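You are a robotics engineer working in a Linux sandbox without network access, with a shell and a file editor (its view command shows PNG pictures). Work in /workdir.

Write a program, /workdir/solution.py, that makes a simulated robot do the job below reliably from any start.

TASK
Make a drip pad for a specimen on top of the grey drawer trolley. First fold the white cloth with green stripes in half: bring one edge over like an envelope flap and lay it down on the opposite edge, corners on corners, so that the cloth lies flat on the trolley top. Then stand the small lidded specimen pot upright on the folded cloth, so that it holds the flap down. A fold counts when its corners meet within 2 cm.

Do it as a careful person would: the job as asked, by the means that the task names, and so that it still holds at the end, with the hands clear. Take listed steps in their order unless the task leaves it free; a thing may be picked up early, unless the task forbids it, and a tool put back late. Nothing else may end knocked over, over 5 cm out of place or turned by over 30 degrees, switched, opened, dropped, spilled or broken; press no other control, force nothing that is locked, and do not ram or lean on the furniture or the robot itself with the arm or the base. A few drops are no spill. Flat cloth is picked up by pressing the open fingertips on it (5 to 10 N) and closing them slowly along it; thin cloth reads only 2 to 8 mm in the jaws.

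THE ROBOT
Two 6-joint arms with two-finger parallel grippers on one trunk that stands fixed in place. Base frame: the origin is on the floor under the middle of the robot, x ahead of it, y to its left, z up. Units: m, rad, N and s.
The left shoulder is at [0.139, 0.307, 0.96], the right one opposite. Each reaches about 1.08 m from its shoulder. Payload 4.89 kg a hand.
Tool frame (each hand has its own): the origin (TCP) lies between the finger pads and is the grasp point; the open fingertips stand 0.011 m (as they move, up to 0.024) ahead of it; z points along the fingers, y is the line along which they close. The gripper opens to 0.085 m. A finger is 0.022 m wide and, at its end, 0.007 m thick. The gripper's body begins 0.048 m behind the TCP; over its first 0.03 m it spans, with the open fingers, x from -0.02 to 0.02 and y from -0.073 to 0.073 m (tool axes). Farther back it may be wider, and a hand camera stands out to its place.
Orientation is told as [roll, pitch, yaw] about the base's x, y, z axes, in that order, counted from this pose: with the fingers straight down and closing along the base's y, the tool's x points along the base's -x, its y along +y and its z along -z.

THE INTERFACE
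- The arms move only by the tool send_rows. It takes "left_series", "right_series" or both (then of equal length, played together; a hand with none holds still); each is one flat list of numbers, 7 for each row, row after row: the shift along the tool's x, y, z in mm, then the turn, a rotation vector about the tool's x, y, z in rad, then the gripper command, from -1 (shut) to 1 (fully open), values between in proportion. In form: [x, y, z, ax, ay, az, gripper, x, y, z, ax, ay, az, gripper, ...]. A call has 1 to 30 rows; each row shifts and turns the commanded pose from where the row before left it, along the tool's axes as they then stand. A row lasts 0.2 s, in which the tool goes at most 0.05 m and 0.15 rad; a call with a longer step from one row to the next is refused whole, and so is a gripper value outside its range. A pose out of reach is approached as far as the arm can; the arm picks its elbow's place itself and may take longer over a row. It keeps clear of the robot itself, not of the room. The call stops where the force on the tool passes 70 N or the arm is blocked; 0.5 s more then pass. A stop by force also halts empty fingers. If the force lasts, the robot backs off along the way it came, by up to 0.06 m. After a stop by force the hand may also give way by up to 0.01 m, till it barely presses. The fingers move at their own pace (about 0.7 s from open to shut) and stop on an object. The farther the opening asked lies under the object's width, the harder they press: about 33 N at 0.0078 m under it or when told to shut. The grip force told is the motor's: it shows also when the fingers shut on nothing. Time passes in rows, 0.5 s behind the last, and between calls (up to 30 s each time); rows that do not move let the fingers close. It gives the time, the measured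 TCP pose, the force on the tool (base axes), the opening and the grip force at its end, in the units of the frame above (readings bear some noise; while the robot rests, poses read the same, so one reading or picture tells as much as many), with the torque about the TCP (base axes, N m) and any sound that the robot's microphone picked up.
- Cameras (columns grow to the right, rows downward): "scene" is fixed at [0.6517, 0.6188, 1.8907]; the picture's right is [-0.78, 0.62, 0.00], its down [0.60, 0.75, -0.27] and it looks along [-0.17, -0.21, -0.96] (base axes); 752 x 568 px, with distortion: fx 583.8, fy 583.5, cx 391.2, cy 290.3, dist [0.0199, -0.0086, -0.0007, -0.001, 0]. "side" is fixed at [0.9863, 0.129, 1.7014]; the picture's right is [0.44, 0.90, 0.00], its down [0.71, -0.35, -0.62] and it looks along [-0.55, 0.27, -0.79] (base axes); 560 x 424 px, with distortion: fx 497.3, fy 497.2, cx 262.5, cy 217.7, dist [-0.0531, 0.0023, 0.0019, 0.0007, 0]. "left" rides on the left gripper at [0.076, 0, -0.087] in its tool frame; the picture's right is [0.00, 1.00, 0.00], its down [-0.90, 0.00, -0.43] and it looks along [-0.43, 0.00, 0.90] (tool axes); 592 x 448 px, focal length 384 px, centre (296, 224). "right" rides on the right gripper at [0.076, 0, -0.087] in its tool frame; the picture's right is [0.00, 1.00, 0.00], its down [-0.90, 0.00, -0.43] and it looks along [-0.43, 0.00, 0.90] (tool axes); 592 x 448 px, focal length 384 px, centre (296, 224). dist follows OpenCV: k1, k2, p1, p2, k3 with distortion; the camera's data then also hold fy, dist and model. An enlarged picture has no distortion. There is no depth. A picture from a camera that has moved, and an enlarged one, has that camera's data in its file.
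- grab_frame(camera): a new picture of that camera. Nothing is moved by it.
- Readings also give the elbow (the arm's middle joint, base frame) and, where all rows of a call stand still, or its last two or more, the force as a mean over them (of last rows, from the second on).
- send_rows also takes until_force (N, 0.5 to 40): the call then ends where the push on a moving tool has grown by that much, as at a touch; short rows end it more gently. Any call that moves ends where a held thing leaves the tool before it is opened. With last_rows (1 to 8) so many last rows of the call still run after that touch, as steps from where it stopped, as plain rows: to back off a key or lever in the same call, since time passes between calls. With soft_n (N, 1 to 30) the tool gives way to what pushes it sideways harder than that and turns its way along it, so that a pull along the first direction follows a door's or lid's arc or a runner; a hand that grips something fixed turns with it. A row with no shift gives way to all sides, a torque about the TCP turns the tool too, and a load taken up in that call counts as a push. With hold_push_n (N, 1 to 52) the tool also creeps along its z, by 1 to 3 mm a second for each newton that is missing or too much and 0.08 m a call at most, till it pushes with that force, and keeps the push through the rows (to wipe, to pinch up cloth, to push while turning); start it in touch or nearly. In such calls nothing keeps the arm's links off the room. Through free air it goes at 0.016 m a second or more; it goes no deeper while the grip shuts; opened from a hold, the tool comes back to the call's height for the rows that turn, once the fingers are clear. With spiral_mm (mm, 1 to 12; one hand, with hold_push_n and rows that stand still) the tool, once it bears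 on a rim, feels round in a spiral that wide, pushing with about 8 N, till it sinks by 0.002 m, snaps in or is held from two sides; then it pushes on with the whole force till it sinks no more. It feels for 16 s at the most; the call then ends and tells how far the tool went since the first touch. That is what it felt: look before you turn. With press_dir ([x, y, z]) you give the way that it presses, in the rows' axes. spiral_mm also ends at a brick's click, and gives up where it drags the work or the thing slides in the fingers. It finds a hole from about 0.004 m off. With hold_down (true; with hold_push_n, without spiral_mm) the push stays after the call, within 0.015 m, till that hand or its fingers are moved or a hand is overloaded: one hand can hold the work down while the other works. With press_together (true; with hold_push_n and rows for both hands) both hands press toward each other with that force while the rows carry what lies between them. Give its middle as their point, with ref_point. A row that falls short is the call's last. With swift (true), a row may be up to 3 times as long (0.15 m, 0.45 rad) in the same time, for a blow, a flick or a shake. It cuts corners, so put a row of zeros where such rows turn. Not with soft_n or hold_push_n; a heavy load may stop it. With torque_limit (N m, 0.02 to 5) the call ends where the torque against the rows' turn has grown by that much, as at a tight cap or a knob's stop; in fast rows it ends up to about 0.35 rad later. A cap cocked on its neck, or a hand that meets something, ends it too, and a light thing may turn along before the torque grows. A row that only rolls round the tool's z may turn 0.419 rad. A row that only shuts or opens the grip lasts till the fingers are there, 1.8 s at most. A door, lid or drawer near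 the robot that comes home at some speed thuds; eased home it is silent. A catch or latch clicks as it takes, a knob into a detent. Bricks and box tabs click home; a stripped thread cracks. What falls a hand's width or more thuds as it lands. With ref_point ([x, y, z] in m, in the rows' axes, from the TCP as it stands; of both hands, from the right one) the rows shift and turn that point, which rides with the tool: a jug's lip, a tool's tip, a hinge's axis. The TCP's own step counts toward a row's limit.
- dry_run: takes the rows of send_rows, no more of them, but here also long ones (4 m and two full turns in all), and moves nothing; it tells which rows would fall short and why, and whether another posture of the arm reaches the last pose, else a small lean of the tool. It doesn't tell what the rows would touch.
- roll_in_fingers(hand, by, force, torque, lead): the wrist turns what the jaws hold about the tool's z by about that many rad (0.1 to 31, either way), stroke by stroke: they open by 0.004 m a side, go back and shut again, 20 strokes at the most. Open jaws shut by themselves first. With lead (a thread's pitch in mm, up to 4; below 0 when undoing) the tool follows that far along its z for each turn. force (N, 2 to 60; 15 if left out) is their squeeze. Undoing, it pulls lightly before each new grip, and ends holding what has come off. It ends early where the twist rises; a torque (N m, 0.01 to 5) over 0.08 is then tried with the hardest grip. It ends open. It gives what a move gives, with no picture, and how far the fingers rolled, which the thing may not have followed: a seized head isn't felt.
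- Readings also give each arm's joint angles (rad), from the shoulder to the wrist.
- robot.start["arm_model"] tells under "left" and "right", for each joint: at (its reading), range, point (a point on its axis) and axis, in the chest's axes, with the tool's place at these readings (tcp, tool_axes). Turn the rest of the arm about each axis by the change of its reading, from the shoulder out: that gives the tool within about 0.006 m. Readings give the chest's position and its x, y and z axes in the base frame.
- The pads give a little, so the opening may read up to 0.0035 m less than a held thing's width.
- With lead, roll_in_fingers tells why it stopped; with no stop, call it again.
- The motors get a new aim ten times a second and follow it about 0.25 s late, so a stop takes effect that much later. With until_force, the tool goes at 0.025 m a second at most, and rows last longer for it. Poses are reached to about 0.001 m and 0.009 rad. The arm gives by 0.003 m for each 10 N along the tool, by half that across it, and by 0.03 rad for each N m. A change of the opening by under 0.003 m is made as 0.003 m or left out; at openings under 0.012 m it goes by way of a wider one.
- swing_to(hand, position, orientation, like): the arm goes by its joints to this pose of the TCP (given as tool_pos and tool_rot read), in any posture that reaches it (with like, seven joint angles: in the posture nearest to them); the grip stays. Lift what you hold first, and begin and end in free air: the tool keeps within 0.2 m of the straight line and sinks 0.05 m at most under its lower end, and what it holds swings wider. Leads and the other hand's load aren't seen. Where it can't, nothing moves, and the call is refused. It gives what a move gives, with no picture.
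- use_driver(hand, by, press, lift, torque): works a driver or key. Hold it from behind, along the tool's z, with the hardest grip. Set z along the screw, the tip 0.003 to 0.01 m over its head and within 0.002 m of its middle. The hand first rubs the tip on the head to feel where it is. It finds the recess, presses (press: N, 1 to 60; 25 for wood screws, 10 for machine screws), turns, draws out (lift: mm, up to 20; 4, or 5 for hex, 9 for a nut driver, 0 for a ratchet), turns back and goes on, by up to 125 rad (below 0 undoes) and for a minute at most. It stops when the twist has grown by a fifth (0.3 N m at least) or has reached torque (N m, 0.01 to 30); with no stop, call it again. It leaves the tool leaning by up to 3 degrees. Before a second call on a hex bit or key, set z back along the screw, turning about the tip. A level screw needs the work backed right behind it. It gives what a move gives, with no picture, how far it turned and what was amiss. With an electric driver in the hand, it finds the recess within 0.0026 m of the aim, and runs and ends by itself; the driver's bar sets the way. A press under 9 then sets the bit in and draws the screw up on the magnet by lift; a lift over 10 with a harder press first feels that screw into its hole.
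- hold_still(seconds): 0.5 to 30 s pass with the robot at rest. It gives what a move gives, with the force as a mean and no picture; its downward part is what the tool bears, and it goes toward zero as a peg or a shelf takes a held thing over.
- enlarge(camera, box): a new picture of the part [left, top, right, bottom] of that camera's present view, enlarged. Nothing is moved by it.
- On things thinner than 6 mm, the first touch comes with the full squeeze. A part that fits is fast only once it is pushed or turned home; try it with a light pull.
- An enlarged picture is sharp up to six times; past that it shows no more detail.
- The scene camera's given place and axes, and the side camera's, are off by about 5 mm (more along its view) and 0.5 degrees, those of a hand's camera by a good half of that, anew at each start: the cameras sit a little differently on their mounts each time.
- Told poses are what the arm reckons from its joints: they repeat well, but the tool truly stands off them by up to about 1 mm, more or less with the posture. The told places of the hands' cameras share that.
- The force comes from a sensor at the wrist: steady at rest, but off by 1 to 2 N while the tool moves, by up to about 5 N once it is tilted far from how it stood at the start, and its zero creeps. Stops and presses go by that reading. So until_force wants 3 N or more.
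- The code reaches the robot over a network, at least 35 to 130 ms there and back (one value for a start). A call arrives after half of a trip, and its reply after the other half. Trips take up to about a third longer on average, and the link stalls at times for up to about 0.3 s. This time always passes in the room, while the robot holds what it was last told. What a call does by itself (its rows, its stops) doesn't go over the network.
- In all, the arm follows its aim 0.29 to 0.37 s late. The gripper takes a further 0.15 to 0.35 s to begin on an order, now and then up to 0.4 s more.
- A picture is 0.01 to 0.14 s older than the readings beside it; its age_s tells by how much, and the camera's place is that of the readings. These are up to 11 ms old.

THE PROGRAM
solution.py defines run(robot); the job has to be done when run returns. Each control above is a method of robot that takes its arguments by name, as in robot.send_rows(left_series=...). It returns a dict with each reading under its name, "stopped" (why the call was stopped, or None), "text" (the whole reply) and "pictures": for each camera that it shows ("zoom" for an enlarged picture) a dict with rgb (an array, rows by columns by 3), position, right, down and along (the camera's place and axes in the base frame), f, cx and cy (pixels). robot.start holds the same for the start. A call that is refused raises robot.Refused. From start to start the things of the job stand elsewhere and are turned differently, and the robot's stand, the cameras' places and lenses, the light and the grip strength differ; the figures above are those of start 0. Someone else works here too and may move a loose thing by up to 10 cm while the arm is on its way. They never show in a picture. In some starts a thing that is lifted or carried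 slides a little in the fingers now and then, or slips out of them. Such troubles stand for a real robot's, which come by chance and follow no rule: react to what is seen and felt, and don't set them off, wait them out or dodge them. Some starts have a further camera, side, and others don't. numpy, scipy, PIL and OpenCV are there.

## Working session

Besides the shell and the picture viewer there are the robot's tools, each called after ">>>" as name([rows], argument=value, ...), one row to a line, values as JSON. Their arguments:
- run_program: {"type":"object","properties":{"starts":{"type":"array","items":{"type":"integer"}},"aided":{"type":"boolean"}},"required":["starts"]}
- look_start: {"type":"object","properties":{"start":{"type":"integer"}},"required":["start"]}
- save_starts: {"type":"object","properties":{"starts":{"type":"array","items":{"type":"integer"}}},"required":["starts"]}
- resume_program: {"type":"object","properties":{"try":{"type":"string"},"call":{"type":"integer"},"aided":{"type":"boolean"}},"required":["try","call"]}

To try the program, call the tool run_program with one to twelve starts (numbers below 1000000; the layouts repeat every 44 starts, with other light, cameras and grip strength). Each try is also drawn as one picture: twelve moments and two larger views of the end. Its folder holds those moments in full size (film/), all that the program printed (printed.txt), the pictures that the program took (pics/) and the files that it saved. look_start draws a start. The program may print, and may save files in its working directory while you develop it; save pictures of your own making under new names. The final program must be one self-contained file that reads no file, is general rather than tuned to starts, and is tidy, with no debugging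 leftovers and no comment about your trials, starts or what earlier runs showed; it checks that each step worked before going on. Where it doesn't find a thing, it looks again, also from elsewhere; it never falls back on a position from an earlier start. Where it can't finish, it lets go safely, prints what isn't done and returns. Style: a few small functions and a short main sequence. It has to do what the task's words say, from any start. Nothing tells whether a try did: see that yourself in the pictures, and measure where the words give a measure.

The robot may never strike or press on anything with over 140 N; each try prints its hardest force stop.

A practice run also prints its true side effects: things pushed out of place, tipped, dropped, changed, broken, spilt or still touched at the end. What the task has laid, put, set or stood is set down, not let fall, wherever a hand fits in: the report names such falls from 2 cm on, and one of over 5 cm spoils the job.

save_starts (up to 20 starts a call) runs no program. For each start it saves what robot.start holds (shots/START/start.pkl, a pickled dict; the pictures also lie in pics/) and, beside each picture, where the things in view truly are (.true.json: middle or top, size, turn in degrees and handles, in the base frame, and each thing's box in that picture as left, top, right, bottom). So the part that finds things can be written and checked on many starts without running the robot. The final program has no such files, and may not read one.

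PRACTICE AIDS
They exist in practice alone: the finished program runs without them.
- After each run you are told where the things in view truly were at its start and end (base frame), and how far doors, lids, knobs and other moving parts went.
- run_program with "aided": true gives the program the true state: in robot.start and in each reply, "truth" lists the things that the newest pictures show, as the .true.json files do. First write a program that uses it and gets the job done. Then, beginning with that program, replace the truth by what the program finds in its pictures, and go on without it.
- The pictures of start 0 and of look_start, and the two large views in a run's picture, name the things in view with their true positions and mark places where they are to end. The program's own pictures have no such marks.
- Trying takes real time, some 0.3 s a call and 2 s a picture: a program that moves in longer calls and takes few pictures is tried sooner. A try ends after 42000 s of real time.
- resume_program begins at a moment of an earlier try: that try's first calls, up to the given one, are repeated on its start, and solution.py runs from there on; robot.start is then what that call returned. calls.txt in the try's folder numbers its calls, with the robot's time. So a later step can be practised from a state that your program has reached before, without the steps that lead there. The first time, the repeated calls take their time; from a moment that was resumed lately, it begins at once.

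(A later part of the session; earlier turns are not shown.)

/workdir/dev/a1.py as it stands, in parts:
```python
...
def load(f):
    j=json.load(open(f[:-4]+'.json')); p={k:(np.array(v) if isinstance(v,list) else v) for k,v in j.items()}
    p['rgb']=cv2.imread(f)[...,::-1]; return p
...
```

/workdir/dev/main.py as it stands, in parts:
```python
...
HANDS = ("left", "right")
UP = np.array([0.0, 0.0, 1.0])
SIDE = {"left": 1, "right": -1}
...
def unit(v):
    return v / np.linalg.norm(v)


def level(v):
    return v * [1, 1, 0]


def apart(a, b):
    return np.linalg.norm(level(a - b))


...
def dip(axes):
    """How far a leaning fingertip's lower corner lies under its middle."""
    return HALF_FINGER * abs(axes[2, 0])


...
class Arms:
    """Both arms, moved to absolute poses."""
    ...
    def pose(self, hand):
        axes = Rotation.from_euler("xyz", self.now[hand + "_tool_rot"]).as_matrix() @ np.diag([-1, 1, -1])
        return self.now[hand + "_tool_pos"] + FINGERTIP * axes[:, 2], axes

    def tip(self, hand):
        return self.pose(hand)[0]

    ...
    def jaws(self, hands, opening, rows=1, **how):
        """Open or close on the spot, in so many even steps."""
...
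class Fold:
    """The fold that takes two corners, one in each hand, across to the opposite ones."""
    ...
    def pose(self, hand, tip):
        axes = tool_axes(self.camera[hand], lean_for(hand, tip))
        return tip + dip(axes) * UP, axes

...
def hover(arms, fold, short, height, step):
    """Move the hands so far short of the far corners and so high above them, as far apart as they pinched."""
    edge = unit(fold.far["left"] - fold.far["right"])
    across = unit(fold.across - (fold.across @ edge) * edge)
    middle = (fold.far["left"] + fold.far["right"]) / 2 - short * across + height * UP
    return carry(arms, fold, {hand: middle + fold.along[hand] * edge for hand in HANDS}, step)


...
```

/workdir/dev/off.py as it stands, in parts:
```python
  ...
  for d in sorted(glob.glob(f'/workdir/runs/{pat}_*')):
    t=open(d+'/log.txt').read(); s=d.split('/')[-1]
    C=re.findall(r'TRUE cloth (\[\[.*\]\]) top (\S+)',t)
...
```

```bash
cd /workdir && sed -i "s|    t=open(d+'/log.txt').read(); s=d.split('/')\[-1\]|    if not glob.glob(d+'/log.txt'): continue\n    t=open(d+'/log.txt').read(); s=d.split('/')[-1]|" dev/off.py; for n in 012 013 014 015 016 018 022 023; do f=$(ls -d runs/${n}_* | head -1); echo $n $(ls -d runs/${n}_* | wc -l) $(grep -h "^HEM\|^PINCH_OP" $f/solution.py) $(grep -c smooth_flap $f/solution.py); done; python3 dev/off.py 014 015 018 022 023 2>&1 | cut -c1-150
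```

```text
012 12 PINCH_OPENING, PINCH_BITE, PINCH_INSET = 0.03, 0.023, 0.02 HEM = 0.021 # the pinched hem unrolls by this much when it is let go 1
013 1 PINCH_OPENING, PINCH_BITE, PINCH_INSET = 0.03, 0.023, 0.02 HEM = 0.021 # the pinched hem unrolls by this much when it is let go 0
014 12 PINCH_OPENING, PINCH_BITE, PINCH_INSET = 0.03, 0.021, 0.012 HEM = 0.021 # the pinched hem unrolls by this much when it is let go 1
015 10 PINCH_OPENING, PINCH_BITE, PINCH_INSET = 0.03, 0.022, 0.012 HEM = 0.021 # the pinched hem unrolls by this much when it is let go 3
016 4 PINCH_OPENING, PINCH_BITE, PINCH_INSET = 0.03, 0.022, 0.012 HEM = 0.021 # the pinched hem unrolls by this much when it is let go 3
018 6 PINCH_OPENING, PINCH_BITE, PINCH_INSET = 0.03, 0.022, 0.012 HEM = 0.021 # the pinched hem unrolls by this much when it is let go 3
022 10 PINCH_OPENING, PINCH_BITE, PINCH_INSET = 0.03, 0.022, 0.012 HEM = 0.021 # the pinched hem unrolls by this much when it is let go 3
023 8 PINCH_OPENING, PINCH_BITE, PINCH_INSET = 0.03, 0.022, 0.012 HEM = 0.021 # the pinched hem unrolls by this much when it is let go 3
015_start0     | L c2->3 over   5.0 out  -4.9 z  9.0 = 11.4 | R c1->0 over  -5.7 out  -1.3 z  9.0 = 10.7  draw 0.149 ['left']
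015_start15    | L c0->3 over   6.2 out   2.6 z  9.0 = 11.2 | R c1->2 over   3.4 out  -6.8 z  5.0 =  9.1  draw 0.151 []
015_start18    | L c0->1 over   0.5 out   3.6 z  5.0 =  6.2 | R c3->2 over  -8.8 out  -6.7 z 10.0 = 14.9  draw 0.149 ['right']
015_start23    | L c2->1 over   0.1 out   4.0 z  9.0 =  9.8 | R c3->0 over  -5.9 out  -8.1 z 11.0 = 14.9  draw 0.151 []
015_start24    | L c1->0 over   8.5 out  -5.6 z  6.0 = 11.8 | R c2->3 over  12.0 out   2.1 z 10.0 = 15.8  draw 0.124 []
015_start25    | L c1->0 over  -2.3 out  -7.7 z  7.0 = 10.7 | R c2->3 over   4.2 out   1.5 z  2.0 =  4.9  draw 0.150 []
015_start29    | L c2->1 over  -4.0 out   0.3 z  9.0 =  9.8 | R c3->0 over  -9.6 out  -5.7 z  7.0 = 13.2  draw 0.024 []
015_start37    | L c1->0 over  -4.4 out  -8.1 z  7.0 = 11.6 | R c2->3 over  -4.0 out   3.1 z 11.0 = 12.1  draw 0.101 []
015_start42    | L c1->0 over  -6.9 out  -5.8 z  8.0 = 12.1 | R c2->3 over  -3.5 out   2.2 z 10.0 = 10.8  draw 0.151 []
015_start43    | L c1->0 over  -6.0 out  -6.7 z 10.0 = 13.5 | R c2->3 over  -4.7 out   3.8 z 11.0 = 12.6  draw 0.152 []
018_start0     | L c0->3 over  15.5 out  -4.5 z  4.0 = 16.6 | R c1->2 over  -7.7 out  -6.5 z  1.0 = 10.1  draw 0.145 []
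018_start18    | L c0->1 over   7.9 out  -1.7 z  4.0 =  9.0 | R c3->2 over  -9.3 out  -1.6 z  9.0 = 13.0  draw 0.149 ['right']
018_start23    | L c2->1 over   6.0 out   0.9 z 10.0 = 11.7 | R c3->0 over   0.1 out  -5.0 z  9.0 = 10.3  draw 0.150 []
018_start62    | L c0->1 over   9.4 out  -9.2 z 10.0 = 16.5 | R c3->2 over -21.3 out   5.6 z  9.0 = 23.8  draw 0.146 ['right']
018_start67    | L c2->1 over   7.0 out   0.2 z  9.0 = 11.4 | R c3->0 over  -4.0 out  -1.9 z 10.0 = 11.0  draw 0.146 []
022_start10    | L c0->3 over   6.1 out   0.4 z 10.0 = 11.7 | R c1->2 over   6.7 out  -7.4 z  4.0 = 10.8  draw 0.149 []
022_start106   | L c0->1 over  10.7 out  -1.7 z  3.0 = 11.2 | R c3->2 over  -6.4 out  -0.5 z 10.0 = 11.9  draw 0.154 ['right']
022_start18    | L c0->1 over   9.5 out  -4.2 z  5.0 = 11.6 | R c3->2 over  -9.1 out   1.4 z 11.0 = 14.4  draw 0.146 ['right']
022_start26    | L c0->3 over  -4.9 out   1.3 z 10.0 = 11.2 | R c1->2 over  -8.8 out  -3.5 z  4.0 = 10.3  draw 0.145 []
022_start44    | L c2->3 over  10.2 out  -3.4 z  2.0 = 11.0 | R c1->0 over  -3.4 out  -6.8 z 12.0 = 14.2  draw 0.144 ['left']
022_start62    | L c0->1 over   8.2 out  -2.3 z  2.0 =  8.8 | R c3->2 over  -4.3 out  -4.3 z 11.0 = 12.6  draw 0.146 ['right']
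022_start68    | L c1->0 over  -6.3 out  -6.4 z  7.0 = 11.4 | R c2->3 over  -4.2 out   2.8 z 10.0 = 11.2  draw 0.149 []
022_start86    | L c1->0 over  -3.5 out  -6.4 z 10.0 = 12.4 | R c2->3 over   0.7 out   3.5 z 10.0 = 10.6  draw 0.147 []
022_start88    | L c2->3 over  18.7 out  -6.1 z  8.0 = 21.3 | R c1->0 over  -1.4 out   0.1 z  8.0 =  8.1  draw 0.156 ['left']
023_start132   | L c2->3 over  12.5 out  -5.5 z  9.0 = 16.3 | R c1->0 over  -9.0 out   2.8 z 10.0 = 13.7  draw 0.152 ['left']
023_start18    | L c0->1 over  21.1 out  -6.7 z -2.0 = 22.2 | R c3->2 over  -4.4 out  -0.7 z 10.0 = 11.0  draw 0.151 ['right']
023_start21    | L c0->3 over   7.0 out  -0.3 z  9.0 = 11.4 | R c1->2 over   1.1 out  -3.0 z  5.0 =  5.9  draw 0.149 []
023_start28    | L c0->3 over  -1.0 out   0.0 z 10.0 = 10.0 | R c1->2 over   0.2 out  -6.0 z  2.0 =  6.3  draw 0.150 []
023_start31    | L c0->3 over   5.1 out   1.8 z  9.0 = 10.5 | R c1->2 over   0.2 out  -7.0 z  9.0 = 11.4  draw 0.121 []
023_start33    | L c0->3 over  -2.1 out  -1.9 z 10.0 = 10.4 | R c1->2 over  -6.8 out  -4.4 z  2.0 =  8.3  draw 0.095 []
023_start34    | L c0->3 over  -2.9 out   2.1 z  9.0 =  9.7 | R c1->2 over  -0.4 out -12.0 z  3.0 = 12.4  draw 0.151 []
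023_start88    | L c2->3 over  20.4 out  -7.1 z  7.0 = 22.6 | R c1->0 over  -2.7 out   1.6 z 10.0 = 10.5  draw 0.152 ['left']
(0, 1) 7 mean [ 9.6 -3.2  3.9 12.2] sd [5.6 3.8 3.4 5.1] max 22.2
(0, 3) 9 mean [ 3.2  0.2  8.9 11.4] sd [6.1 2.1 1.8 1.9] max 16.6
(1, 0) 12 mean [-3.6 -4.2  8.7 11.7] sd [4.2 3.7 1.7 1.6] max 14.2
(1, 2) 9 mean [-1.3 -6.3  3.9  9.4] sd [5.  2.5 2.2 2.1] max 12.4
(2, 1) 4 mean [ 2.3  1.3  9.3 10.7] sd [4.5 1.6 0.4 0.9] max 11.7
(2, 3) 12 mean [ 5.6 -0.7  8.3 13.4] sd [8.7 4.1 3.  4.7] max 22.6
(3, 0) 4 mean [-4.9 -5.2  9.3 12.3] sd [3.5 2.2 1.5 1.8] max 14.9
(3, 2) 7 mean [-9.1 -1.  10.  14.5] sd [5.4 3.6 0.8 4. ] max 23.8
all 64 [ 0.5 -2.5  7.6 12. ] [8.1 4.1 3.1 3.6] [16.6 21.3 22.2 22.6 23.8]
```

```bash
cd /workdir && cat dev/x2.py; sed -n '30,42p' runs/023_start88/calls.txt | cut -c1-160; for d in 023_start88 023_start18 023_start132 023_start34 023_start21 023_start33 018_start62 022_start26 015_start24 015_start29; do echo $d $(grep -n "w1[56]\.[0-9]" runs/$d/log.txt | head -1 | cut -c1-30); done
```

```text
def run(robot):
    np.set_printoptions(precision=4, suppress=True)
    arms = Arms(robot); h = "right"; arms.opening[h] = 0
    arms.park(["left"], 0.917)
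    side = np.array([1., 0, 0])
    arms.move({h: (np.array([0.62, 0.12, 1.08]), tool_axes(np.array([0, -1., 0])))})
    arms.move({h: (np.array([0.62, 0.12, 1.08]), tool_axes(side))})
    for x, lean in (0.612, [0, 0, 0]), (0.612, [0, 0.4, 0]), (0.6, [-0.17, 0.36, 0]):
        axes = tool_axes(side, np.array(lean, float))
        arms.move({h: (np.array([x, 0.12, 0.93]), axes)})
        arms.move({h: (np.array([x, 0.12, 0.86]), axes)}, step=0.005, until_force=3) and arms.shift([h], -0.07 * UP, step=0.004, until_force=3)
        tip, axes = arms.pose(h); cam = tip + axes @ [0.076, 0, -0.111]
        print(lean, "tip", tip, "camera", cam, arms.now[h + "_ft_force"], arms.now[h + "_ft_torque"])
        arms.look("scene"); arms.look("side")
        arms.move({h: (np.array([x, 0.12, 0.95]), axes)})
30 41.5 s send_rows
31 41.6 s grab_frame
32 42.0 s grab_frame
33 43.5 s send_rows
34 43.7 s grab_frame
35 44.0 s grab_frame
36 45.4 s send_rows
37 45.5 s grab_frame
38 47.0 s send_rows
39 48.3 s send_rows
40 48.5 s grab_frame
41 50.0 s send_rows
42 50.1 s grab_frame
023_start88 89: #38 t=47.0 L [0.704 0.
023_start18 77: #33 t=44.6 L [ 0.404 -
023_start132 76: #33 t=43.9 L [0.703 0.
023_start34 76: #33 t=33.8 L [0.741 0.
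023_start21 76: #33 t=43.8 L [0.85 0.
023_start33 76: #33 t=33.8 L [0.742 0.
018_start62 73: #30 t=39.3 L [ 0.398 -
022_start26 71: #30 t=38.1 L [0.739 0.
015_start24 70: #30 t=43.0 L [0.818 0.
015_start29 73: #30 t=41.8 L [0.742 0.
```

```bash
cd /workdir && cat > dev/x3.py <<'E'


def run(robot):
    arms = Arms.__new__(Arms); arms.robot, arms.now = robot, robot.start
    arms.opening = dict.fromkeys(HANDS, 0)
    def truth():
        for cam in ("scene", "left", "right"):
            for t in robot.grab_frame(camera=cam).get("truth") or []:
                if t["name"] == "cleaning cloth": return np.array(t["own_corners"]), t
    K, t = truth()
    tips = {h: arms.tip(h) for h in HANDS}
    fold = Fold.__new__(Fold)
    edge = unit(level(tips["left"] - tips["right"])); mid = level(tips["left"] + tips["right"]) / 2
    up2 = np.argsort(-K[:, 2])[:2]
    idx = {h: min(up2, key=lambda i: apart(K[i], tips[h])) for h in HANDS}
    low = {h: [m for m in ((idx[h] + 1) % 4, (idx[h] - 1) % 4) if m not in up2][0] for h in HANDS}
    across = np.cross(UP, edge); across *= np.sign(across @ (K[list(low.values())].mean(0) - mid))
    fold.top = min(tips[h][2] - dip(arms.pose(h)[1]) for h in HANDS) - 0.013
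    fold.across = across
    fold.far = {h: level(tips[h]) + 0.021 * across + fold.top * UP for h in HANDS}
    fold.along = {h: (tips[h] - mid) @ edge for h in HANDS}
    fold.camera = {h: edge * np.sign(edge @ arms.pose(h)[1][:, 0]) for h in HANDS}
    out = []
    def report(name):
        K, t = truth()
        out.append(name + " " + " ".join("%s%+.0f,%+.0f,%.0f" % (h[0], *(1000 * np.array([across, SIDE[h] * edge, UP]) @ (K[idx[h]] - K[low[h]]))) for h in HANDS))
    def hv(short, height, step): hover(arms, fold, short, height, step)
    release(arms, fold, hv); report("rel")
    arms.opening.update(dict.fromkeys(HANDS, 0))
    for end in ENDS:
        for short, height, step in (0.04, 0.04, 0.015), (0.035, 0.012, 0.012), (0.015, 0.005, 0.006), (end, 0.004, 0.006), (end, 0.04, 0.02):
            hv(short, height, step)
        report(f"s{1000 * end:.0f}")
    print(" | ".join(out))

ENDS = 0.007, -0.005, -0.018
E
cat > dev/rel_w2.py <<'E'
def release(arms, fold, hv):
    arms.jaws(HANDS, 0.016)
    hv(0.021, 0.05, 0.008)
E
cat > dev/rel_w1.py <<'E'
def release(arms, fold, hv):
    arms.jaws(HANDS, 0.016)
    hv(0.011, 0.019, 0.008); hv(0.011, 0.05, 0.008)
E
cat > dev/rel_w0.py <<'E'
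def release(arms, fold, hv):
    arms.jaws(HANDS, 0.016)
    hv(0, 0.021, 0.008); hv(0, 0.05, 0.008)
E
cat dev/main.py dev/x3.py dev/rel_w1.py > solution.py
```

```text
(no output)
```

>>> resume_program(try="023_start88", call=36, aided=true)

```text
start 88: the program ran to its end; ended at 71 s after 23 calls; force stops 0; side effects: none; picture: runs/024_start88/film.png
truly, at the start (base frame, m): cleaning cloth middle [0.597, 0.482, 0.916], its own corners [[0.375, 0.476, 0.917], [0.594, 0.269, 0.918], [0.808, 0.485, 0.917], [0.588, 0.693, 0.917]], 100% lying open; sample trolley top top [0.595, 0.482, 0.915], turned -45.0 degrees; urine pot middle [0.753, 0.322, 0.949], turned 45.0 degrees; top sample trolley drawer middle [0.52, 0.407, 0.783], slid to 0.0 (shut 0.0, open 0.355)
truly, at the end (base frame, m): cleaning cloth middle [0.642, 0.426, 0.918], its own corners [[0.484, 0.364, 0.917], [0.484, 0.362, 0.924], [0.681, 0.585, 0.924], [0.7, 0.577, 0.917]], 53% lying open; sample trolley top top [0.595, 0.482, 0.915], turned -45.0 degrees; urine pot middle [0.753, 0.322, 0.949], turned 45.0 degrees; sample trolley middle [0.611, 0.457, 0.536], turned -45.0 degrees
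truly, parts that move: top sample trolley drawer slides from 0 (shut) to 355 (open) mm: 0 at the start, 0 to 0 on the way, 0 at the end; second sample trolley drawer slides from 0 (shut) to 355 (open) mm: 0 at the start, 0 to 0 on the way, 0 at the end
rel l+12,-8,9 r-15,-2,13 | s7 l+12,-8,9 r-6,+2,10 | s-5 l+17,-7,8 r-1,+1,7 | s-18 l+19,-7,7 r-1,+1,7
```

>>> resume_program(try="023_start18", call=31, aided=true)

```text
start 18: the program ran to its end; ended at 69 s after 23 calls; force stops 0; side effects: none; picture: runs/025_start18/film.png
truly, at the start (base frame, m): cleaning cloth middle [0.477, -0.672, 0.916], its own corners [[0.472, -0.45, 0.917], [0.264, -0.67, 0.918], [0.48, -0.883, 0.917], [0.688, -0.663, 0.917]], 100% lying open; sample trolley top top [0.478, -0.671, 0.915], turned -135.0 degrees; urine pot middle [0.317, -0.829, 0.949], turned -45.0 degrees; top sample trolley drawer middle [0.402, -0.596, 0.783], slid to 0.0 (shut 0.0, open 0.355)
truly, at the end (base frame, m): cleaning cloth middle [0.522, -0.628, 0.918], its own corners [[0.353, -0.599, 0.916], [0.36, -0.577, 0.918], [0.589, -0.776, 0.916], [0.59, -0.773, 0.926]], 52% lying open; sample trolley top top [0.478, -0.671, 0.915], turned -135.0 degrees; urine pot middle [0.317, -0.829, 0.949], turned -45.0 degrees; top sample trolley drawer middle [0.402, -0.596, 0.783], slid to 0.0 (shut 0.0, open 0.355); second sample trolley drawer middle [0.402, -0.596, 0.619], slid to 0.0 (shut 0.0, open 0.355)
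truly, parts that move: top sample trolley drawer slides from 0 (shut) to 355 (open) mm: 0 at the start, 0 to 0 on the way, 0 at the end; second sample trolley drawer slides from 0 (shut) to 355 (open) mm: 0 at the start, 0 to 0 on the way, 0 at the end
rel l+17,-9,-1 r-9,-2,9 | s7 l+17,-9,-1 r-6,-1,10 | s-5 l+19,-9,-1 r-3,-1,10 | s-18 l+21,-10,-2 r-3,-1,10
```

>>> resume_program(try="018_start62", call=29, aided=true)

```text
start 62: the program ran to its end; ended at 62 s after 23 calls; force stops 0; side effects: none; picture: runs/026_start62/film.png
truly, at the start (base frame, m): cleaning cloth middle [0.477, -0.672, 0.916], its own corners [[0.472, -0.45, 0.917], [0.264, -0.67, 0.918], [0.48, -0.883, 0.917], [0.688, -0.663, 0.917]], 100% lying open; sample trolley top top [0.478, -0.671, 0.915], turned -135.0 degrees; urine pot middle [0.317, -0.829, 0.949], turned -45.0 degrees; top sample trolley drawer middle [0.402, -0.596, 0.783], slid to 0.0 (shut 0.0, open 0.355)
truly, at the end (base frame, m): cleaning cloth middle [0.527, -0.636, 0.918], its own corners [[0.358, -0.611, 0.923], [0.361, -0.591, 0.919], [0.596, -0.784, 0.917], [0.608, -0.774, 0.926]], 52% lying open; sample trolley top top [0.478, -0.671, 0.915], turned -135.0 degrees; urine pot middle [0.317, -0.829, 0.949], turned -45.0 degrees; top sample trolley drawer middle [0.402, -0.596, 0.783], slid to 0.0 (shut 0.0, open 0.355); second sample trolley drawer middle [0.402, -0.596, 0.619], slid to 0.0 (shut 0.0, open 0.355)
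truly, parts that move: top sample trolley drawer slides from 0 (shut) to 355 (open) mm: 0 at the start, 0 to 0 on the way, 0 at the end; second sample trolley drawer slides from 0 (shut) to 355 (open) mm: 0 at the start, 0 to 0 on the way, 0 at the end
rel l+10,-9,10 r-21,+5,9 | s7 l+11,-9,9 r-19,+5,9 | s-5 l+15,-9,5 r-15,+3,9 | s-18 l+18,-10,4 r-15,+3,9
```

>>> resume_program(try="022_start26", call=29, aided=true)

```text
start 26: the program ran to its end; ended at 63 s after 23 calls; force stops 0; side effects: none; picture: runs/027_start26/film.png
truly, at the start (base frame, m): cleaning cloth middle [0.763, 0.159, 0.916], its own corners [[0.602, 0.312, 0.917], [0.611, 0.01, 0.918], [0.914, 0.012, 0.917], [0.906, 0.314, 0.917]], 100% lying open; sample trolley top top [0.762, 0.16, 0.915], turned -90.0 degrees; urine pot middle [0.76, -0.065, 0.949], turned 0.0 degrees; top sample trolley drawer middle [0.656, 0.16, 0.783], slid to 0.0 (shut 0.0, open 0.355)
truly, at the end (base frame, m): cleaning cloth middle [0.695, 0.166, 0.917], its own corners [[0.754, 0.324, 0.926], [0.772, 0.024, 0.921], [0.78, 0.021, 0.917], [0.76, 0.323, 0.916]], 53% lying open; sample trolley top top [0.762, 0.16, 0.915], turned -90.0 degrees; urine pot middle [0.76, -0.065, 0.949], turned 0.0 degrees; top sample trolley drawer middle [0.656, 0.16, 0.783], slid to 0.0 (shut 0.0, open 0.355); cool box middle [0.75, 0.72, 0.994], turned -90.0 degrees; second sample trolley drawer middle [0.656, 0.16, 0.619], slid to 0.0 (shut 0.0, open 0.355); cool box handle middle [0.886, 0.723, 1.074], turned to -96.0 degrees (shut -96.0, open 96.0); cool box lid middle [0.749, 0.72, 1.175], turned to -0.0 degrees (shut 0.0, open 105.0)
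truly, parts that move: top sample trolley drawer slides from 0 (shut) to 355 (open) mm: 0 at the start, 0 to 0 on the way, 0 at the end; second sample trolley drawer slides from 0 (shut) to 355 (open) mm: 0 at the start, 0 to 0 on the way, 0 at the end; cool box lid turns from 0 (shut) to 105 (open) degrees: -0 at the start, -0 to -0 on the way, -0 at the end; cool box handle turns from -96 (shut) to 96 (open) degrees: -96 at the start, -96 to -96 on the way, -96 at the end
rel l-11,+2,10 r-8,-4,5 | s7 l-6,+1,11 r-8,-4,4 | s-5 l-6,+1,11 r-8,-4,4 | s-18 l-6,+1,10 r-8,-4,4
```

```bash
cd /workdir; sed -n '1,/> lay_flap/p' runs/023_start18/log.txt | cut -c1-230 | grep -v grab_frame; ls runs/023_start18/pics | tr '\n' ' '
```

```text
      TRUE cloth [[0.472, -0.45, 0.917], [0.264, -0.67, 0.918], [0.48, -0.883, 0.917], [0.688, -0.663, 0.917]] top 0.918 open 1.0
      TRUE pot [0.317, -0.829, 0.949] tilt 0 
> fold_cloth
  > find_cloth
    < outline () = [[ 0.247 -0.664  0.9  ] [ 0.467 -0.878  0.9  ] [ 0.679 -0.649  0.9  ] [ 0.504 -0.485  0.9  ]]
    #2 t=3.4  L [0.419 0.33  1.199] ln0 F[-0. -0.  0.] w85.1 el1.36
    #3 t=5.4  R [ 0.36 -0.6   1.24] ln11 F[-0.  1.  0.] w85.1 el1.34
    #5 t=6.9  R [ 0.308 -0.686  1.24 ] ln11 F[-0.  0. -0.] w85.1 el1.34
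    < plane_height (<pic>) = 0.9100
    < outline () = [[ 0.271 -0.672  0.91 ] [ 0.485 -0.883  0.91 ] [ 0.695 -0.666  0.91 ] [ 0.477 -0.454  0.91 ]]
  < find_cloth  = ([[ 0.271 -0.672  0.91 ] [ 0.485 -0.883  0.91 ] [ 0.695 -0.666  0.91 ] [ 0.477 -0.454  0.91 ]], 1.3339)
  > plan_fold
    #7 dry every row is in reach
  < plan_fold  = corners {l:[ 0.477 -0.454  0.91 ], r:[ 0.695 -0.666  0.91 ]} across [-0.699 -0.715  0.   ] len 0.301 shear -0.0028 draw 0.151 cost 2.41 in ['right']
  > pick_up_edge
    > touch_corners
      #8 t=13.8  L [ 0.493 -0.469  1.015] ln30 F[-1.  1.  1.] w29.6 el1.17 R [ 0.686 -0.658  1.009] ln0 F[ 0. -0. -0.] w30.0 el1.35
      > pinch_spot
        < corner_near ([ 0.477 -0.454  0.91 ], [-0.016  1.414  0.   ], 0.0400) = [ 0.474 -0.455  0.91 ]
      < pinch_spot  = [ 0.486 -0.476  0.91 ]
      > pinch_spot
        < corner_near ([ 0.695 -0.666  0.91 ], [ 1.414  0.016 -0.   ], 0.0400) = [ 0.691 -0.665  0.91 ]
      < pinch_spot  = [ 0.677 -0.662  0.91 ]
      #11 t=16.1  L [ 0.486 -0.477  0.956] ln26 F[-1.  0.  1.] w29.6 el1.13 R [ 0.677 -0.663  0.956] ln0 F[-0.  0.  1.] w30.0 el1.35
      #12 t=18.5 until_force=3 L [ 0.487 -0.477  0.921] ln26 F[-0.  0.  2.] w29.6 el1.13 R [ 0.677 -0.663  0.92 ] ln0 F[ 0. -0.  0.] w30.0 el1.34 STOP stopped in row 9 (left hand): the force on the tool changed by as much
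      > pinch_spot
              TRUE cloth [[0.472, -0.451, 0.917], [0.264, -0.67, 0.918], [0.48, -0.883, 0.917], [0.688, -0.663, 0.917]] top 0.918 open 1.0
        < corner_near ([ 0.474 -0.455  0.91 ], [-0.016  1.414  0.   ], 0.0400) = [ 0.472 -0.451  0.917]
      < pinch_spot  = [ 0.483 -0.473  0.917]
      > pinch_spot
              TRUE cloth [[0.472, -0.451, 0.918], [0.264, -0.67, 0.918], [0.48, -0.883, 0.917], [0.688, -0.663, 0.917]] top 0.918 open 1.0
        < corner_near ([ 0.691 -0.665  0.91 ], [ 1.414  0.016 -0.   ], 0.0400) = [ 0.687 -0.663  0.917]
      < pinch_spot  = [ 0.674 -0.659  0.917]
    < touch_corners  = True
    #15 t=20.7 hold_push_n=7 L [ 0.488 -0.478  0.921] ln27 F[-1.  1.  5.] w29.6 el1.13 R [ 0.677 -0.662  0.916] ln0 F[-1.  1.  8.] w30.4 el1.34
    #16 t=28.1 hold_push_n=7 L [ 0.488 -0.479  0.921] ln27 F[-0.  0.  7.] w2.5 el1.12 R [ 0.677 -0.663  0.916] ln0 F[-1.  1.  7.] w2.5 el1.34
    #17 t=29.9  L [ 0.482 -0.486  0.956] ln30 F[-1.  0.  0.] w2.5 el1.16 R [ 0.67  -0.67   0.953] ln0 F[-0.  0. -0.] w2.5 el1.35
  < pick_up_edge  = {l:[ 0.488 -0.479  0.917], r:[ 0.677 -0.663  0.917]}
  > lay_flap
000_left.json 000_left.png 000_right.json 000_right.png 000_scene.json 000_scene.png 000_side.json 000_side.png 001_scene.json 001_scene.png 005_right.json 005_right.png 007_right.json 007_right.png 011_left.json 011_left.png 012_right.json 012_right.png 015_left.json 015_left.png 016_right.json 016_right.png 025_left.json 025_left.png 026_right.json 026_right.png 028_left.json 028_left.png 029_right.json 029_right.png 032_left.json 032_left.png 033_right.json 033_right.png 035_left.json 035_left.png 036_right.json 036_right.png 038_scene.json 038_scene.png 041_scene.json 041_scene.png 043_scene.json 043_scene.png 046_scene.json 046_scene.png 048_scene.json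 048_scene.png 050_scene.json 050_scene.png 052_scene.json 052_scene.png 054_left.json 054_left.png 055_right.json 055_right.png 056_scene.json 056_scene.png 061_right.json 061_right.png 064_right.json 064_right.png 070_right.json 070_right.png 071_scene.json 071_scene.png 072_side.json 072_side.png 076_right.json 076_right.png 078_right.json 078_right.png 089_right.json 089_right.png 091_scene.json 091_scene.png 
```

```bash
cd /workdir && python3 - <<'E'
import json,numpy as np,cv2
d='runs/023_start18/pics/'
def proj(j,p):
    v=np.array(p)-j['position']; z=v@j['along']
    return int(j['cx']+j['f']*(v@j['right'])/z),int(j['cy']+j['f']*(v@j['down'])/z)
ims=[]
for n in ('038','041','043'):
    j=json.load(open(d+n+'_scene.json')); im=cv2.imread(d+n+'_scene.png'); x,y=proj(j,[0.50,-0.62,0.92])
    c=im[max(0,y-110):y+110,max(0,x-110):x+110]; ims.append(cv2.resize(c,(480,480),interpolation=cv2.INTER_CUBIC))
r2=[cv2.resize(cv2.imread(d+n+'.png'),(480,363)) for n in ('015_left','032_left','035_left')]
cv2.imwrite('dev/m.png',np.vstack([np.hstack(ims),np.hstack(r2)]))
E
```

```text
(no output)
```

View /workdir/dev/m.png

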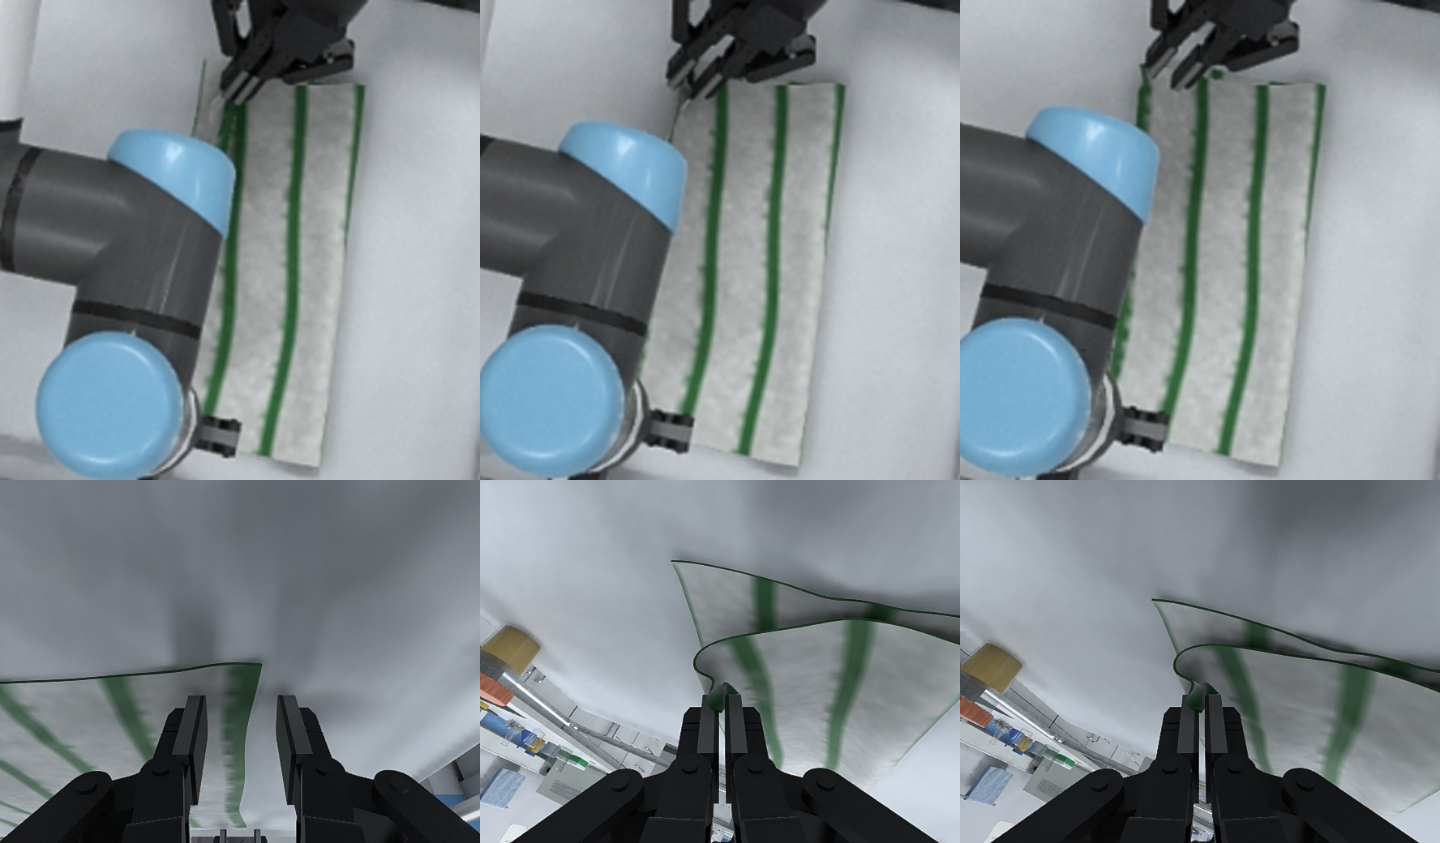

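```bash
cd /workdir && python3 - <<'E'
s=open('dev/x3.py').read()
i=s.index("    for end in ENDS:")
s=s[:i]+'''    for short, height, step in (0.04, 0.04, 0.015), (0.035, 0.012, 0.012), (0.015, 0.005, 0.006), (-0.003, 0.004, 0.006), (-0.003, 0.03, 0.02):
        hv(short, height, step)
    report("fwd")
    for end in -0.012, -0.004:
        for short, height, step in (-0.045, 0.03, 0.02), (-0.042, 0.0005, 0.01), (end, 0.0005, 0.006):
            hv(short, height, step)
        out.append("F " + " ".join("%.0f" % arms.now[h + "_ft_force"][2] for h in HANDS)); report("in")
        hv(end, 0.03, 0.015)
        report(f"back{1000 * end:.0f}")
    print(" | ".join(out))
'''
open('dev/x4.py','w').write(s)
E
cat dev/main.py dev/x4.py dev/rel_w0.py > solution.py
```

```text
(no output)
```

>>> resume_program(try="023_start88", call=36, aided=true)

```text
start 88: the program ran to its end; ended at 69 s after 23 calls; force stops 0; side effects: none; picture: runs/028_start88/film.png
truly, at the start (base frame, m): cleaning cloth middle [0.597, 0.482, 0.916], its own corners [[0.375, 0.476, 0.917], [0.594, 0.269, 0.918], [0.808, 0.485, 0.917], [0.588, 0.693, 0.917]], 100% lying open; sample trolley top top [0.595, 0.482, 0.915], turned -45.0 degrees; urine pot middle [0.753, 0.322, 0.949], turned 45.0 degrees; top sample trolley drawer middle [0.52, 0.407, 0.783], slid to 0.0 (shut 0.0, open 0.355)
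truly, at the end (base frame, m): cleaning cloth middle [0.643, 0.425, 0.918], its own corners [[0.484, 0.364, 0.917], [0.488, 0.359, 0.931], [0.689, 0.579, 0.925], [0.702, 0.575, 0.917]], 53% lying open; sample trolley top top [0.595, 0.482, 0.915], turned -45.0 degrees; urine pot middle [0.753, 0.322, 0.949], turned 45.0 degrees; sample trolley middle [0.611, 0.457, 0.536], turned -45.0 degrees
truly, parts that move: top sample trolley drawer slides from 0 (shut) to 355 (open) mm: 0 at the start, 0 to 0 on the way, 0 at the end
rel l+12,-8,9 r-15,-2,13 | fwd l+16,-7,8 r-1,+1,9 | F -0 0 | in l+4,-8,7 r-6,+2,9 | back-12 l+13,-7,8 r-4,+1,10 | F -0 -1 | in l+0,-8,9 r-15,-0,15 | back-4 l+12,-6,8 r-6,+1,14
```

>>> resume_program(try="023_start18", call=31, aided=true)

```text
start 18: the program ran to its end; ended at 68 s after 23 calls; force stops 0; side effects: none; picture: runs/029_start18/film.png
truly, at the start (base frame, m): cleaning cloth middle [0.477, -0.672, 0.916], its own corners [[0.472, -0.45, 0.917], [0.264, -0.67, 0.918], [0.48, -0.883, 0.917], [0.688, -0.663, 0.917]], 100% lying open; sample trolley top top [0.478, -0.671, 0.915], turned -135.0 degrees; urine pot middle [0.317, -0.829, 0.949], turned -45.0 degrees; top sample trolley drawer middle [0.402, -0.596, 0.783], slid to 0.0 (shut 0.0, open 0.355)
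truly, at the end (base frame, m): cleaning cloth middle [0.53, -0.623, 0.918], its own corners [[0.367, -0.575, 0.916], [0.373, -0.558, 0.918], [0.584, -0.776, 0.917], [0.589, -0.771, 0.927]], 52% lying open; sample trolley top top [0.478, -0.671, 0.915], turned -135.0 degrees; urine pot middle [0.317, -0.829, 0.949], turned -45.0 degrees; sample trolley middle [0.453, -0.686, 0.536], turned -135.0 degrees
truly, parts that move: top sample trolley drawer slides from 0 (shut) to 355 (open) mm: 0 at the start, 0 to 0 on the way, 0 at the end
rel l+18,-8,-1 r-9,-2,9 | fwd l+18,-8,-1 r-3,-1,10 | F 4 0 | in l+11,-7,-3 r-5,-2,10 | back-12 l+17,-6,-2 r-4,-1,10 | F 2 1 | in l+10,-7,-1 r-14,-1,9 | back-4 l+17,-7,-2 r-7,+0,10
```

```bash
cd /workdir && cat > dev/reg.py <<'E'
import sys,re,glob,json,numpy as np
rows=[];names=[]
V=lambda s:np.array(s.split(),float)
for pat in sys.argv[1:]:
  for d in sorted(glob.glob(f'/workdir/runs/{pat}_*')):
    if not glob.glob(d+'/log.txt'): continue
    t=open(d+'/log.txt').read(); s=d.split('/')[-1]
    C=re.findall(r'TRUE cloth (\[\[.*\]\]) top (\S+)',t)
    pl=re.findall(r'< plan_fold  = corners \{l:\[(.*?)\], r:\[(.*?)\]\} across \[(.*?)\].*draw (\S+).* in (.*)',t)
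    if not C or not pl or '> lay_flap' not in t: continue
    l,r,a=[V(x) for x in pl[-1][:3]]
    i0=t.rindex('< touch_corners'); K0=np.array(json.loads(re.findall(r'TRUE cloth (\[\[.*\]\]) top',t[:i0])[-1])); K=np.array(json.loads(C[-1][0]))
    il,ir=[np.argmin(np.linalg.norm(K0-x,axis=1)) for x in (l,r)]
    pin=re.findall(r'hold_push_n=7 L \[(.*?)\] ln(\d+).* R \[(.*?)\] ln(\d+)',t)[-1]
    m=re.search(r'L \[(.*?)\] ln(\d+) F\[[^\]]*\] w1[56]\.\d.* R \[(.*?)\] ln(\d+)',t); rel=m.groups()
    K1=np.array(json.loads(re.findall(r'TRUE cloth (\[\[.*\]\]) top',t[:m.start()])[-1]))
    for n,(h,i,j) in enumerate((('L',il,ir),('R',ir,il))):
        k=[m for m in ((i+1)%4,(i-1)%4) if m!=j][0]
        e0=(K0[i]-K0[j])*[1,1,0]; e0/=np.linalg.norm(e0); a0=a-(a@e0)*e0; a0/=np.linalg.norm(a0)
        p=V(pin[2*n])-K0[i]; ln=float(pin[2*n+1])
        bite=1000*p@a0+15; inset=-1000*p@e0-11*min(1,np.radians(ln)/0.15)
        e=(K[i]-K[j])*[1,1,0]; e/=np.linalg.norm(e); ac=a-(a@e)*e; ac/=np.linalg.norm(ac)
        g=(K[i]-K[k])*1000; tip=V(rel[2*n])
        short=1000*(K1[k]-tip)@ac; creep=1000*(K[k]-K1[k])@ac; run=1000*(K[i]-tip)@ac
        rows.append((g@ac,run,short,creep,bite,inset,ln,float(rel[2*n+1]),i%2==0,g[2])); names.append(f'{s} {h} c{i}>{k}')
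R=np.array(rows,float)
print('over run short creep bite inset ln lnrel acute z')
for i in np.argsort(R[:,0]):
    if abs(R[i,0])>7.5: print(names[i].ljust(22),' '.join(f'{x:5.1f}' for x in R[i]))
print(R.mean(0).round(1),R.std(0).round(1))
for y,nm in ((1,'run'),(0,'over')):
    X=np.column_stack([np.ones(len(R)),R[:,4]-22,R[:,5]-12,R[:,6],R[:,7],R[:,8]]+([R[:,2]-21] if y==0 else []))
    c=np.linalg.lstsq(X,R[:,y],rcond=None)[0]; print(nm,'const bite inset ln lnrel acute short',c.round(2),'resid',(R[:,y]-X@c).std().round(1))
E
python3 dev/reg.py 015 018 022 023
```

```text
over run short creep bite inset ln lnrel acute z
018_start62 R c3>2     -21.3  15.5  36.6   0.2  24.1  17.7   0.0   0.0   0.0   9.0
015_start29 R c3>0      -9.6  18.8  22.3   6.1  23.2   7.8   0.0   0.0   0.0   7.0
018_start18 R c3>2      -9.3  15.4  21.1   3.6  23.4   8.6   0.0   0.0   0.0   9.0
022_start18 R c3>2      -9.1  42.2  27.2  24.1  22.7  12.1   0.0   0.0   0.0  11.0
023_start132 R c1>0     -9.0  16.2  25.2   0.0  23.4  13.3   4.0  21.0   0.0  10.0
022_start26 R c1>2      -8.8  13.8  21.6   1.1  24.2   5.5   1.0   6.0   0.0   4.0
015_start18 R c3>2      -8.8  13.9  22.7   0.0  24.1   9.3   0.0   0.0   0.0  10.0
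018_start0 R c1>2       -7.7  18.4  19.7   6.4  21.8   3.6  18.0  32.0   0.0   1.0
018_start18 L c0>1       7.9  26.8  19.6  -0.7  23.0  17.9  27.0  38.0   1.0   4.0
022_start62 L c0>1       8.2  44.8  17.7  18.8  20.9  10.2  26.0  39.0   1.0   2.0
015_start24 L c1>0       8.5  27.6  18.4   0.7  25.6   9.2   0.0   0.0   0.0   6.0
018_start62 L c0>1       9.4  23.3  13.1   0.8  26.5  13.0  26.0  43.0   1.0  10.0
022_start18 L c0>1       9.5  50.2  19.4  21.3  22.3  13.0  26.0  40.0   1.0   5.0
022_start44 L c2>3      10.2  30.6  20.4   0.0  22.8   6.3   0.0   0.0   1.0   2.0
022_start106 L c0>1     10.7  34.5  19.6   4.2  23.0  13.7  24.0  38.0   1.0   3.0
015_start24 R c2>3      12.0  29.0  17.0   0.0  27.8  14.1   0.0   0.0   1.0  10.0
023_start132 L c2>3     12.5  33.5  21.1   0.0  24.2   9.1   0.0   0.0   1.0   9.0
018_start0 L c0>3       15.5  34.2  20.1  -1.4  23.1  13.1   1.0   0.0   1.0   4.0
022_start88 L c2>3      18.7  33.7  16.5  -1.5  22.8   7.7   0.0   0.0   1.0   8.0
023_start88 L c2>3      20.4  35.8  16.2  -0.8  22.1   7.0   0.0   0.0   1.0   7.0
023_start18 L c0>1      21.1  47.9  25.4   1.4  23.8  20.0  27.0  40.0   1.0  -2.0
[ 0.5 24.8 21.6  2.6 22.8 11.6  3.4 10.6  0.5  7.6] [ 8.1  8.1  3.2  5.7  1.6  3.5  8.1 13.3  0.5  3.1]
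run const bite inset ln lnrel acute short [21.03  0.26  0.35  0.23  0.1   3.63] resid 6.9
over const bite inset ln lnrel acute short [-3.25  0.37  0.43  0.01  0.06  7.33 -1.11] resid 5.2
```

```bash
cd /workdir && cat > dev/sh.py <<'E'
import sys,re,glob,json,numpy as np
V=lambda s:np.array(s.split(),float)
R=[]
for pat in sys.argv[1:]:
  for d in sorted(glob.glob(f'/workdir/runs/{pat}_*')):
    if not glob.glob(d+'/log.txt'): continue
    t=open(d+'/log.txt').read(); s=d.split('/')[-1]
    C=re.findall(r'TRUE cloth (\[\[.*\]\]) top (\S+)',t)
    pl=re.findall(r'< plan_fold  = corners \{l:\[(.*?)\], r:\[(.*?)\]\} across \[(.*?)\].*shear (\S+)',t)
    if not C or not pl or '> lay_flap' not in t: continue
    l,r,a=[V(x) for x in pl[-1][:3]]; sh=1000*float(pl[-1][3])
    i0=t.rindex('< touch_corners'); K0=np.array(json.loads(re.findall(r'TRUE cloth (\[\[.*\]\]) top',t[:i0])[-1])); K=np.array(json.loads(C[-1][0]))
    il,ir=[np.argmin(np.linalg.norm(K0-x,axis=1)) for x in (l,r)]
    kl=[m for m in ((il+1)%4,(il-1)%4) if m!=ir][0]; kr=6-il-ir-kl
    u=lambda v:v*[1,1,0]/np.linalg.norm(v[:2])
    e0=u(K0[il]-K0[ir]); true=500*(K0[kl]+K0[kr]-K0[il]-K0[ir])@e0
    e=u(K[kl]-K[kr]); ac=u(a-(a@e)*e)
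    gl,gr=1000*(K[il]-K[kl]),1000*(K[ir]-K[kr])
    lat=(gl+gr)@e/2; dif=(gl-gr)@ac/2
    drift=500*(K[kl]+K[kr]-K0[kl]-K0[kr])@e0
    nc=re.findall(r'< corner_near .* = \[(.*?)\]',t[:i0])[-2:]
    nb=500*((V(nc[0])-K0[il])+(V(nc[1])-K0[ir]))@e0
    sg=-np.sign(true)
    print(f'{s:14} true {true:5.1f} seen {sh:5.1f} | toward acute: lat {sg*lat:5.1f} twist {sg*dif:5.1f} sum {sg*(lat+dif):5.1f} | shear err {sg*(true-sh):5.1f} near bias {sg*nb:5.1f} drift {sg*drift:5.1f}')
    R.append((sg*lat,sg*dif,sg*(true-sh),sg*nb,sg*drift))
R=np.array(R); print(R.mean(0).round(1),R.std(0).round(1)); print(np.corrcoef(R.T).round(2))
E
python3 dev/sh.py 015 018 022 023
```

```text
015_start0     true  -7.1 seen   0.2 | toward acute: lat  -1.8 twist   5.2 sum   3.5 | shear err  -7.3 near bias   0.7 drift   1.4
015_start15    true  -7.0 seen  -7.5 | toward acute: lat   4.7 twist   1.4 sum   6.0 | shear err   0.5 near bias   3.0 drift   1.5
015_start18    true  -6.4 seen  -3.2 | toward acute: lat   5.2 twist   4.6 sum   9.9 | shear err  -3.2 near bias   2.5 drift  -1.0
015_start23    true  -6.5 seen  -6.5 | toward acute: lat   6.1 twist   2.9 sum   9.0 | shear err   0.0 near bias  -0.5 drift   2.0
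015_start24    true   7.1 seen   8.1 | toward acute: lat   3.7 twist   1.7 sum   5.5 | shear err   1.0 near bias  -3.5 drift   1.5
015_start25    true   7.1 seen   6.7 | toward acute: lat   4.6 twist   3.2 sum   7.8 | shear err  -0.4 near bias  -2.8 drift   0.0
015_start29    true  -4.5 seen  -3.4 | toward acute: lat   3.1 twist   2.8 sum   5.9 | shear err  -1.1 near bias   1.0 drift   1.8
015_start37    true   6.0 seen   8.4 | toward acute: lat   5.6 twist   0.2 sum   5.8 | shear err   2.4 near bias   1.4 drift   6.8
015_start42    true   5.7 seen   6.1 | toward acute: lat   4.1 twist   1.7 sum   5.8 | shear err   0.4 near bias  -0.0 drift   1.4
015_start43    true   5.7 seen   8.7 | toward acute: lat   5.3 twist   0.6 sum   5.9 | shear err   3.0 near bias   0.7 drift   2.1
018_start0     true  -6.8 seen   5.7 | toward acute: lat   0.7 twist  11.1 sum  11.8 | shear err -12.5 near bias   1.0 drift  10.2
018_start18    true  -5.3 seen  -3.0 | toward acute: lat  -0.0 twist   8.5 sum   8.5 | shear err  -2.3 near bias  -0.7 drift  -2.8
018_start23    true  -5.5 seen  -7.7 | toward acute: lat   2.9 twist   2.9 sum   5.8 | shear err   2.2 near bias  -0.5 drift   0.5
018_start62    true  -6.4 seen  -6.9 | toward acute: lat  -6.8 twist  15.1 sum   8.3 | shear err   0.5 near bias   1.4 drift -10.9
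018_start67    true  -4.5 seen  -3.7 | toward acute: lat   1.0 twist   5.5 sum   6.5 | shear err  -0.8 near bias  -1.5 drift  -2.5
022_start10    true  -7.0 seen  -5.7 | toward acute: lat   3.9 twist  -0.3 sum   3.6 | shear err  -1.3 near bias   1.5 drift   3.3
022_start106   true  -5.3 seen  -3.6 | toward acute: lat  -0.7 twist   8.5 sum   7.7 | shear err  -1.7 near bias  -0.4 drift  -4.5
022_start18    true  -5.3 seen  -3.0 | toward acute: lat  -2.8 twist   9.2 sum   6.4 | shear err  -2.3 near bias   0.4 drift  -9.6
022_start26    true  -6.0 seen  -4.2 | toward acute: lat   2.5 twist   1.9 sum   4.4 | shear err  -1.8 near bias  -1.0 drift  13.7
022_start44    true  -7.1 seen  -6.1 | toward acute: lat   1.6 twist   6.6 sum   8.1 | shear err  -1.0 near bias   2.5 drift -12.3
022_start62    true  -5.3 seen  -8.2 | toward acute: lat   0.9 twist   6.1 sum   7.0 | shear err   2.9 near bias   1.4 drift -11.9
022_start68    true   7.4 seen   7.9 | toward acute: lat   4.7 twist   1.0 sum   5.7 | shear err   0.5 near bias  -0.3 drift   0.7
022_start86    true   5.7 seen   8.8 | toward acute: lat   5.0 twist   2.1 sum   7.1 | shear err   3.1 near bias   1.8 drift  -0.7
022_start88    true  -7.1 seen   0.4 | toward acute: lat  -3.7 twist   9.8 sum   6.2 | shear err  -7.5 near bias   3.5 drift  -2.5
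023_start132   true  -7.1 seen   3.3 | toward acute: lat  -4.2 twist  10.6 sum   6.4 | shear err -10.4 near bias  -0.3 drift  -3.9
023_start18    true  -5.3 seen  -2.8 | toward acute: lat  -3.7 twist  12.4 sum   8.7 | shear err  -2.5 near bias   0.4 drift  -3.1
023_start21    true  -6.0 seen  -4.9 | toward acute: lat   1.2 twist   2.9 sum   4.1 | shear err  -1.1 near bias   1.5 drift   2.0
023_start28    true  -6.0 seen  -6.1 | toward acute: lat   3.0 twist  -0.6 sum   2.4 | shear err   0.1 near bias   0.5 drift   0.6
023_start31    true -10.4 seen  -5.8 | toward acute: lat   4.4 twist   2.4 sum   6.7 | shear err  -4.6 near bias  -0.0 drift   1.7
023_start33    true  -6.0 seen  -6.8 | toward acute: lat   1.3 twist   2.3 sum   3.6 | shear err   0.8 near bias   0.4 drift  11.3
023_start34    true  -6.0 seen  -8.0 | toward acute: lat   7.1 twist  -1.2 sum   5.9 | shear err   2.0 near bias  -0.5 drift   1.0
023_start88    true  -7.1 seen   1.7 | toward acute: lat  -5.0 twist  11.3 sum   6.3 | shear err  -8.8 near bias   3.2 drift  -3.6
[ 1.7  4.8 -1.6  0.5 -0.2] [3.6 4.2 3.8 1.6 5.8]
[[ 1.   -0.89  0.55 -0.24  0.46]
 [-0.89  1.   -0.59  0.22 -0.51]
 [ 0.55 -0.59  1.   -0.21 -0.06]
 [-0.24  0.22 -0.21  1.   -0.2 ]
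 [ 0.46 -0.51 -0.06 -0.2   1.  ]]
```

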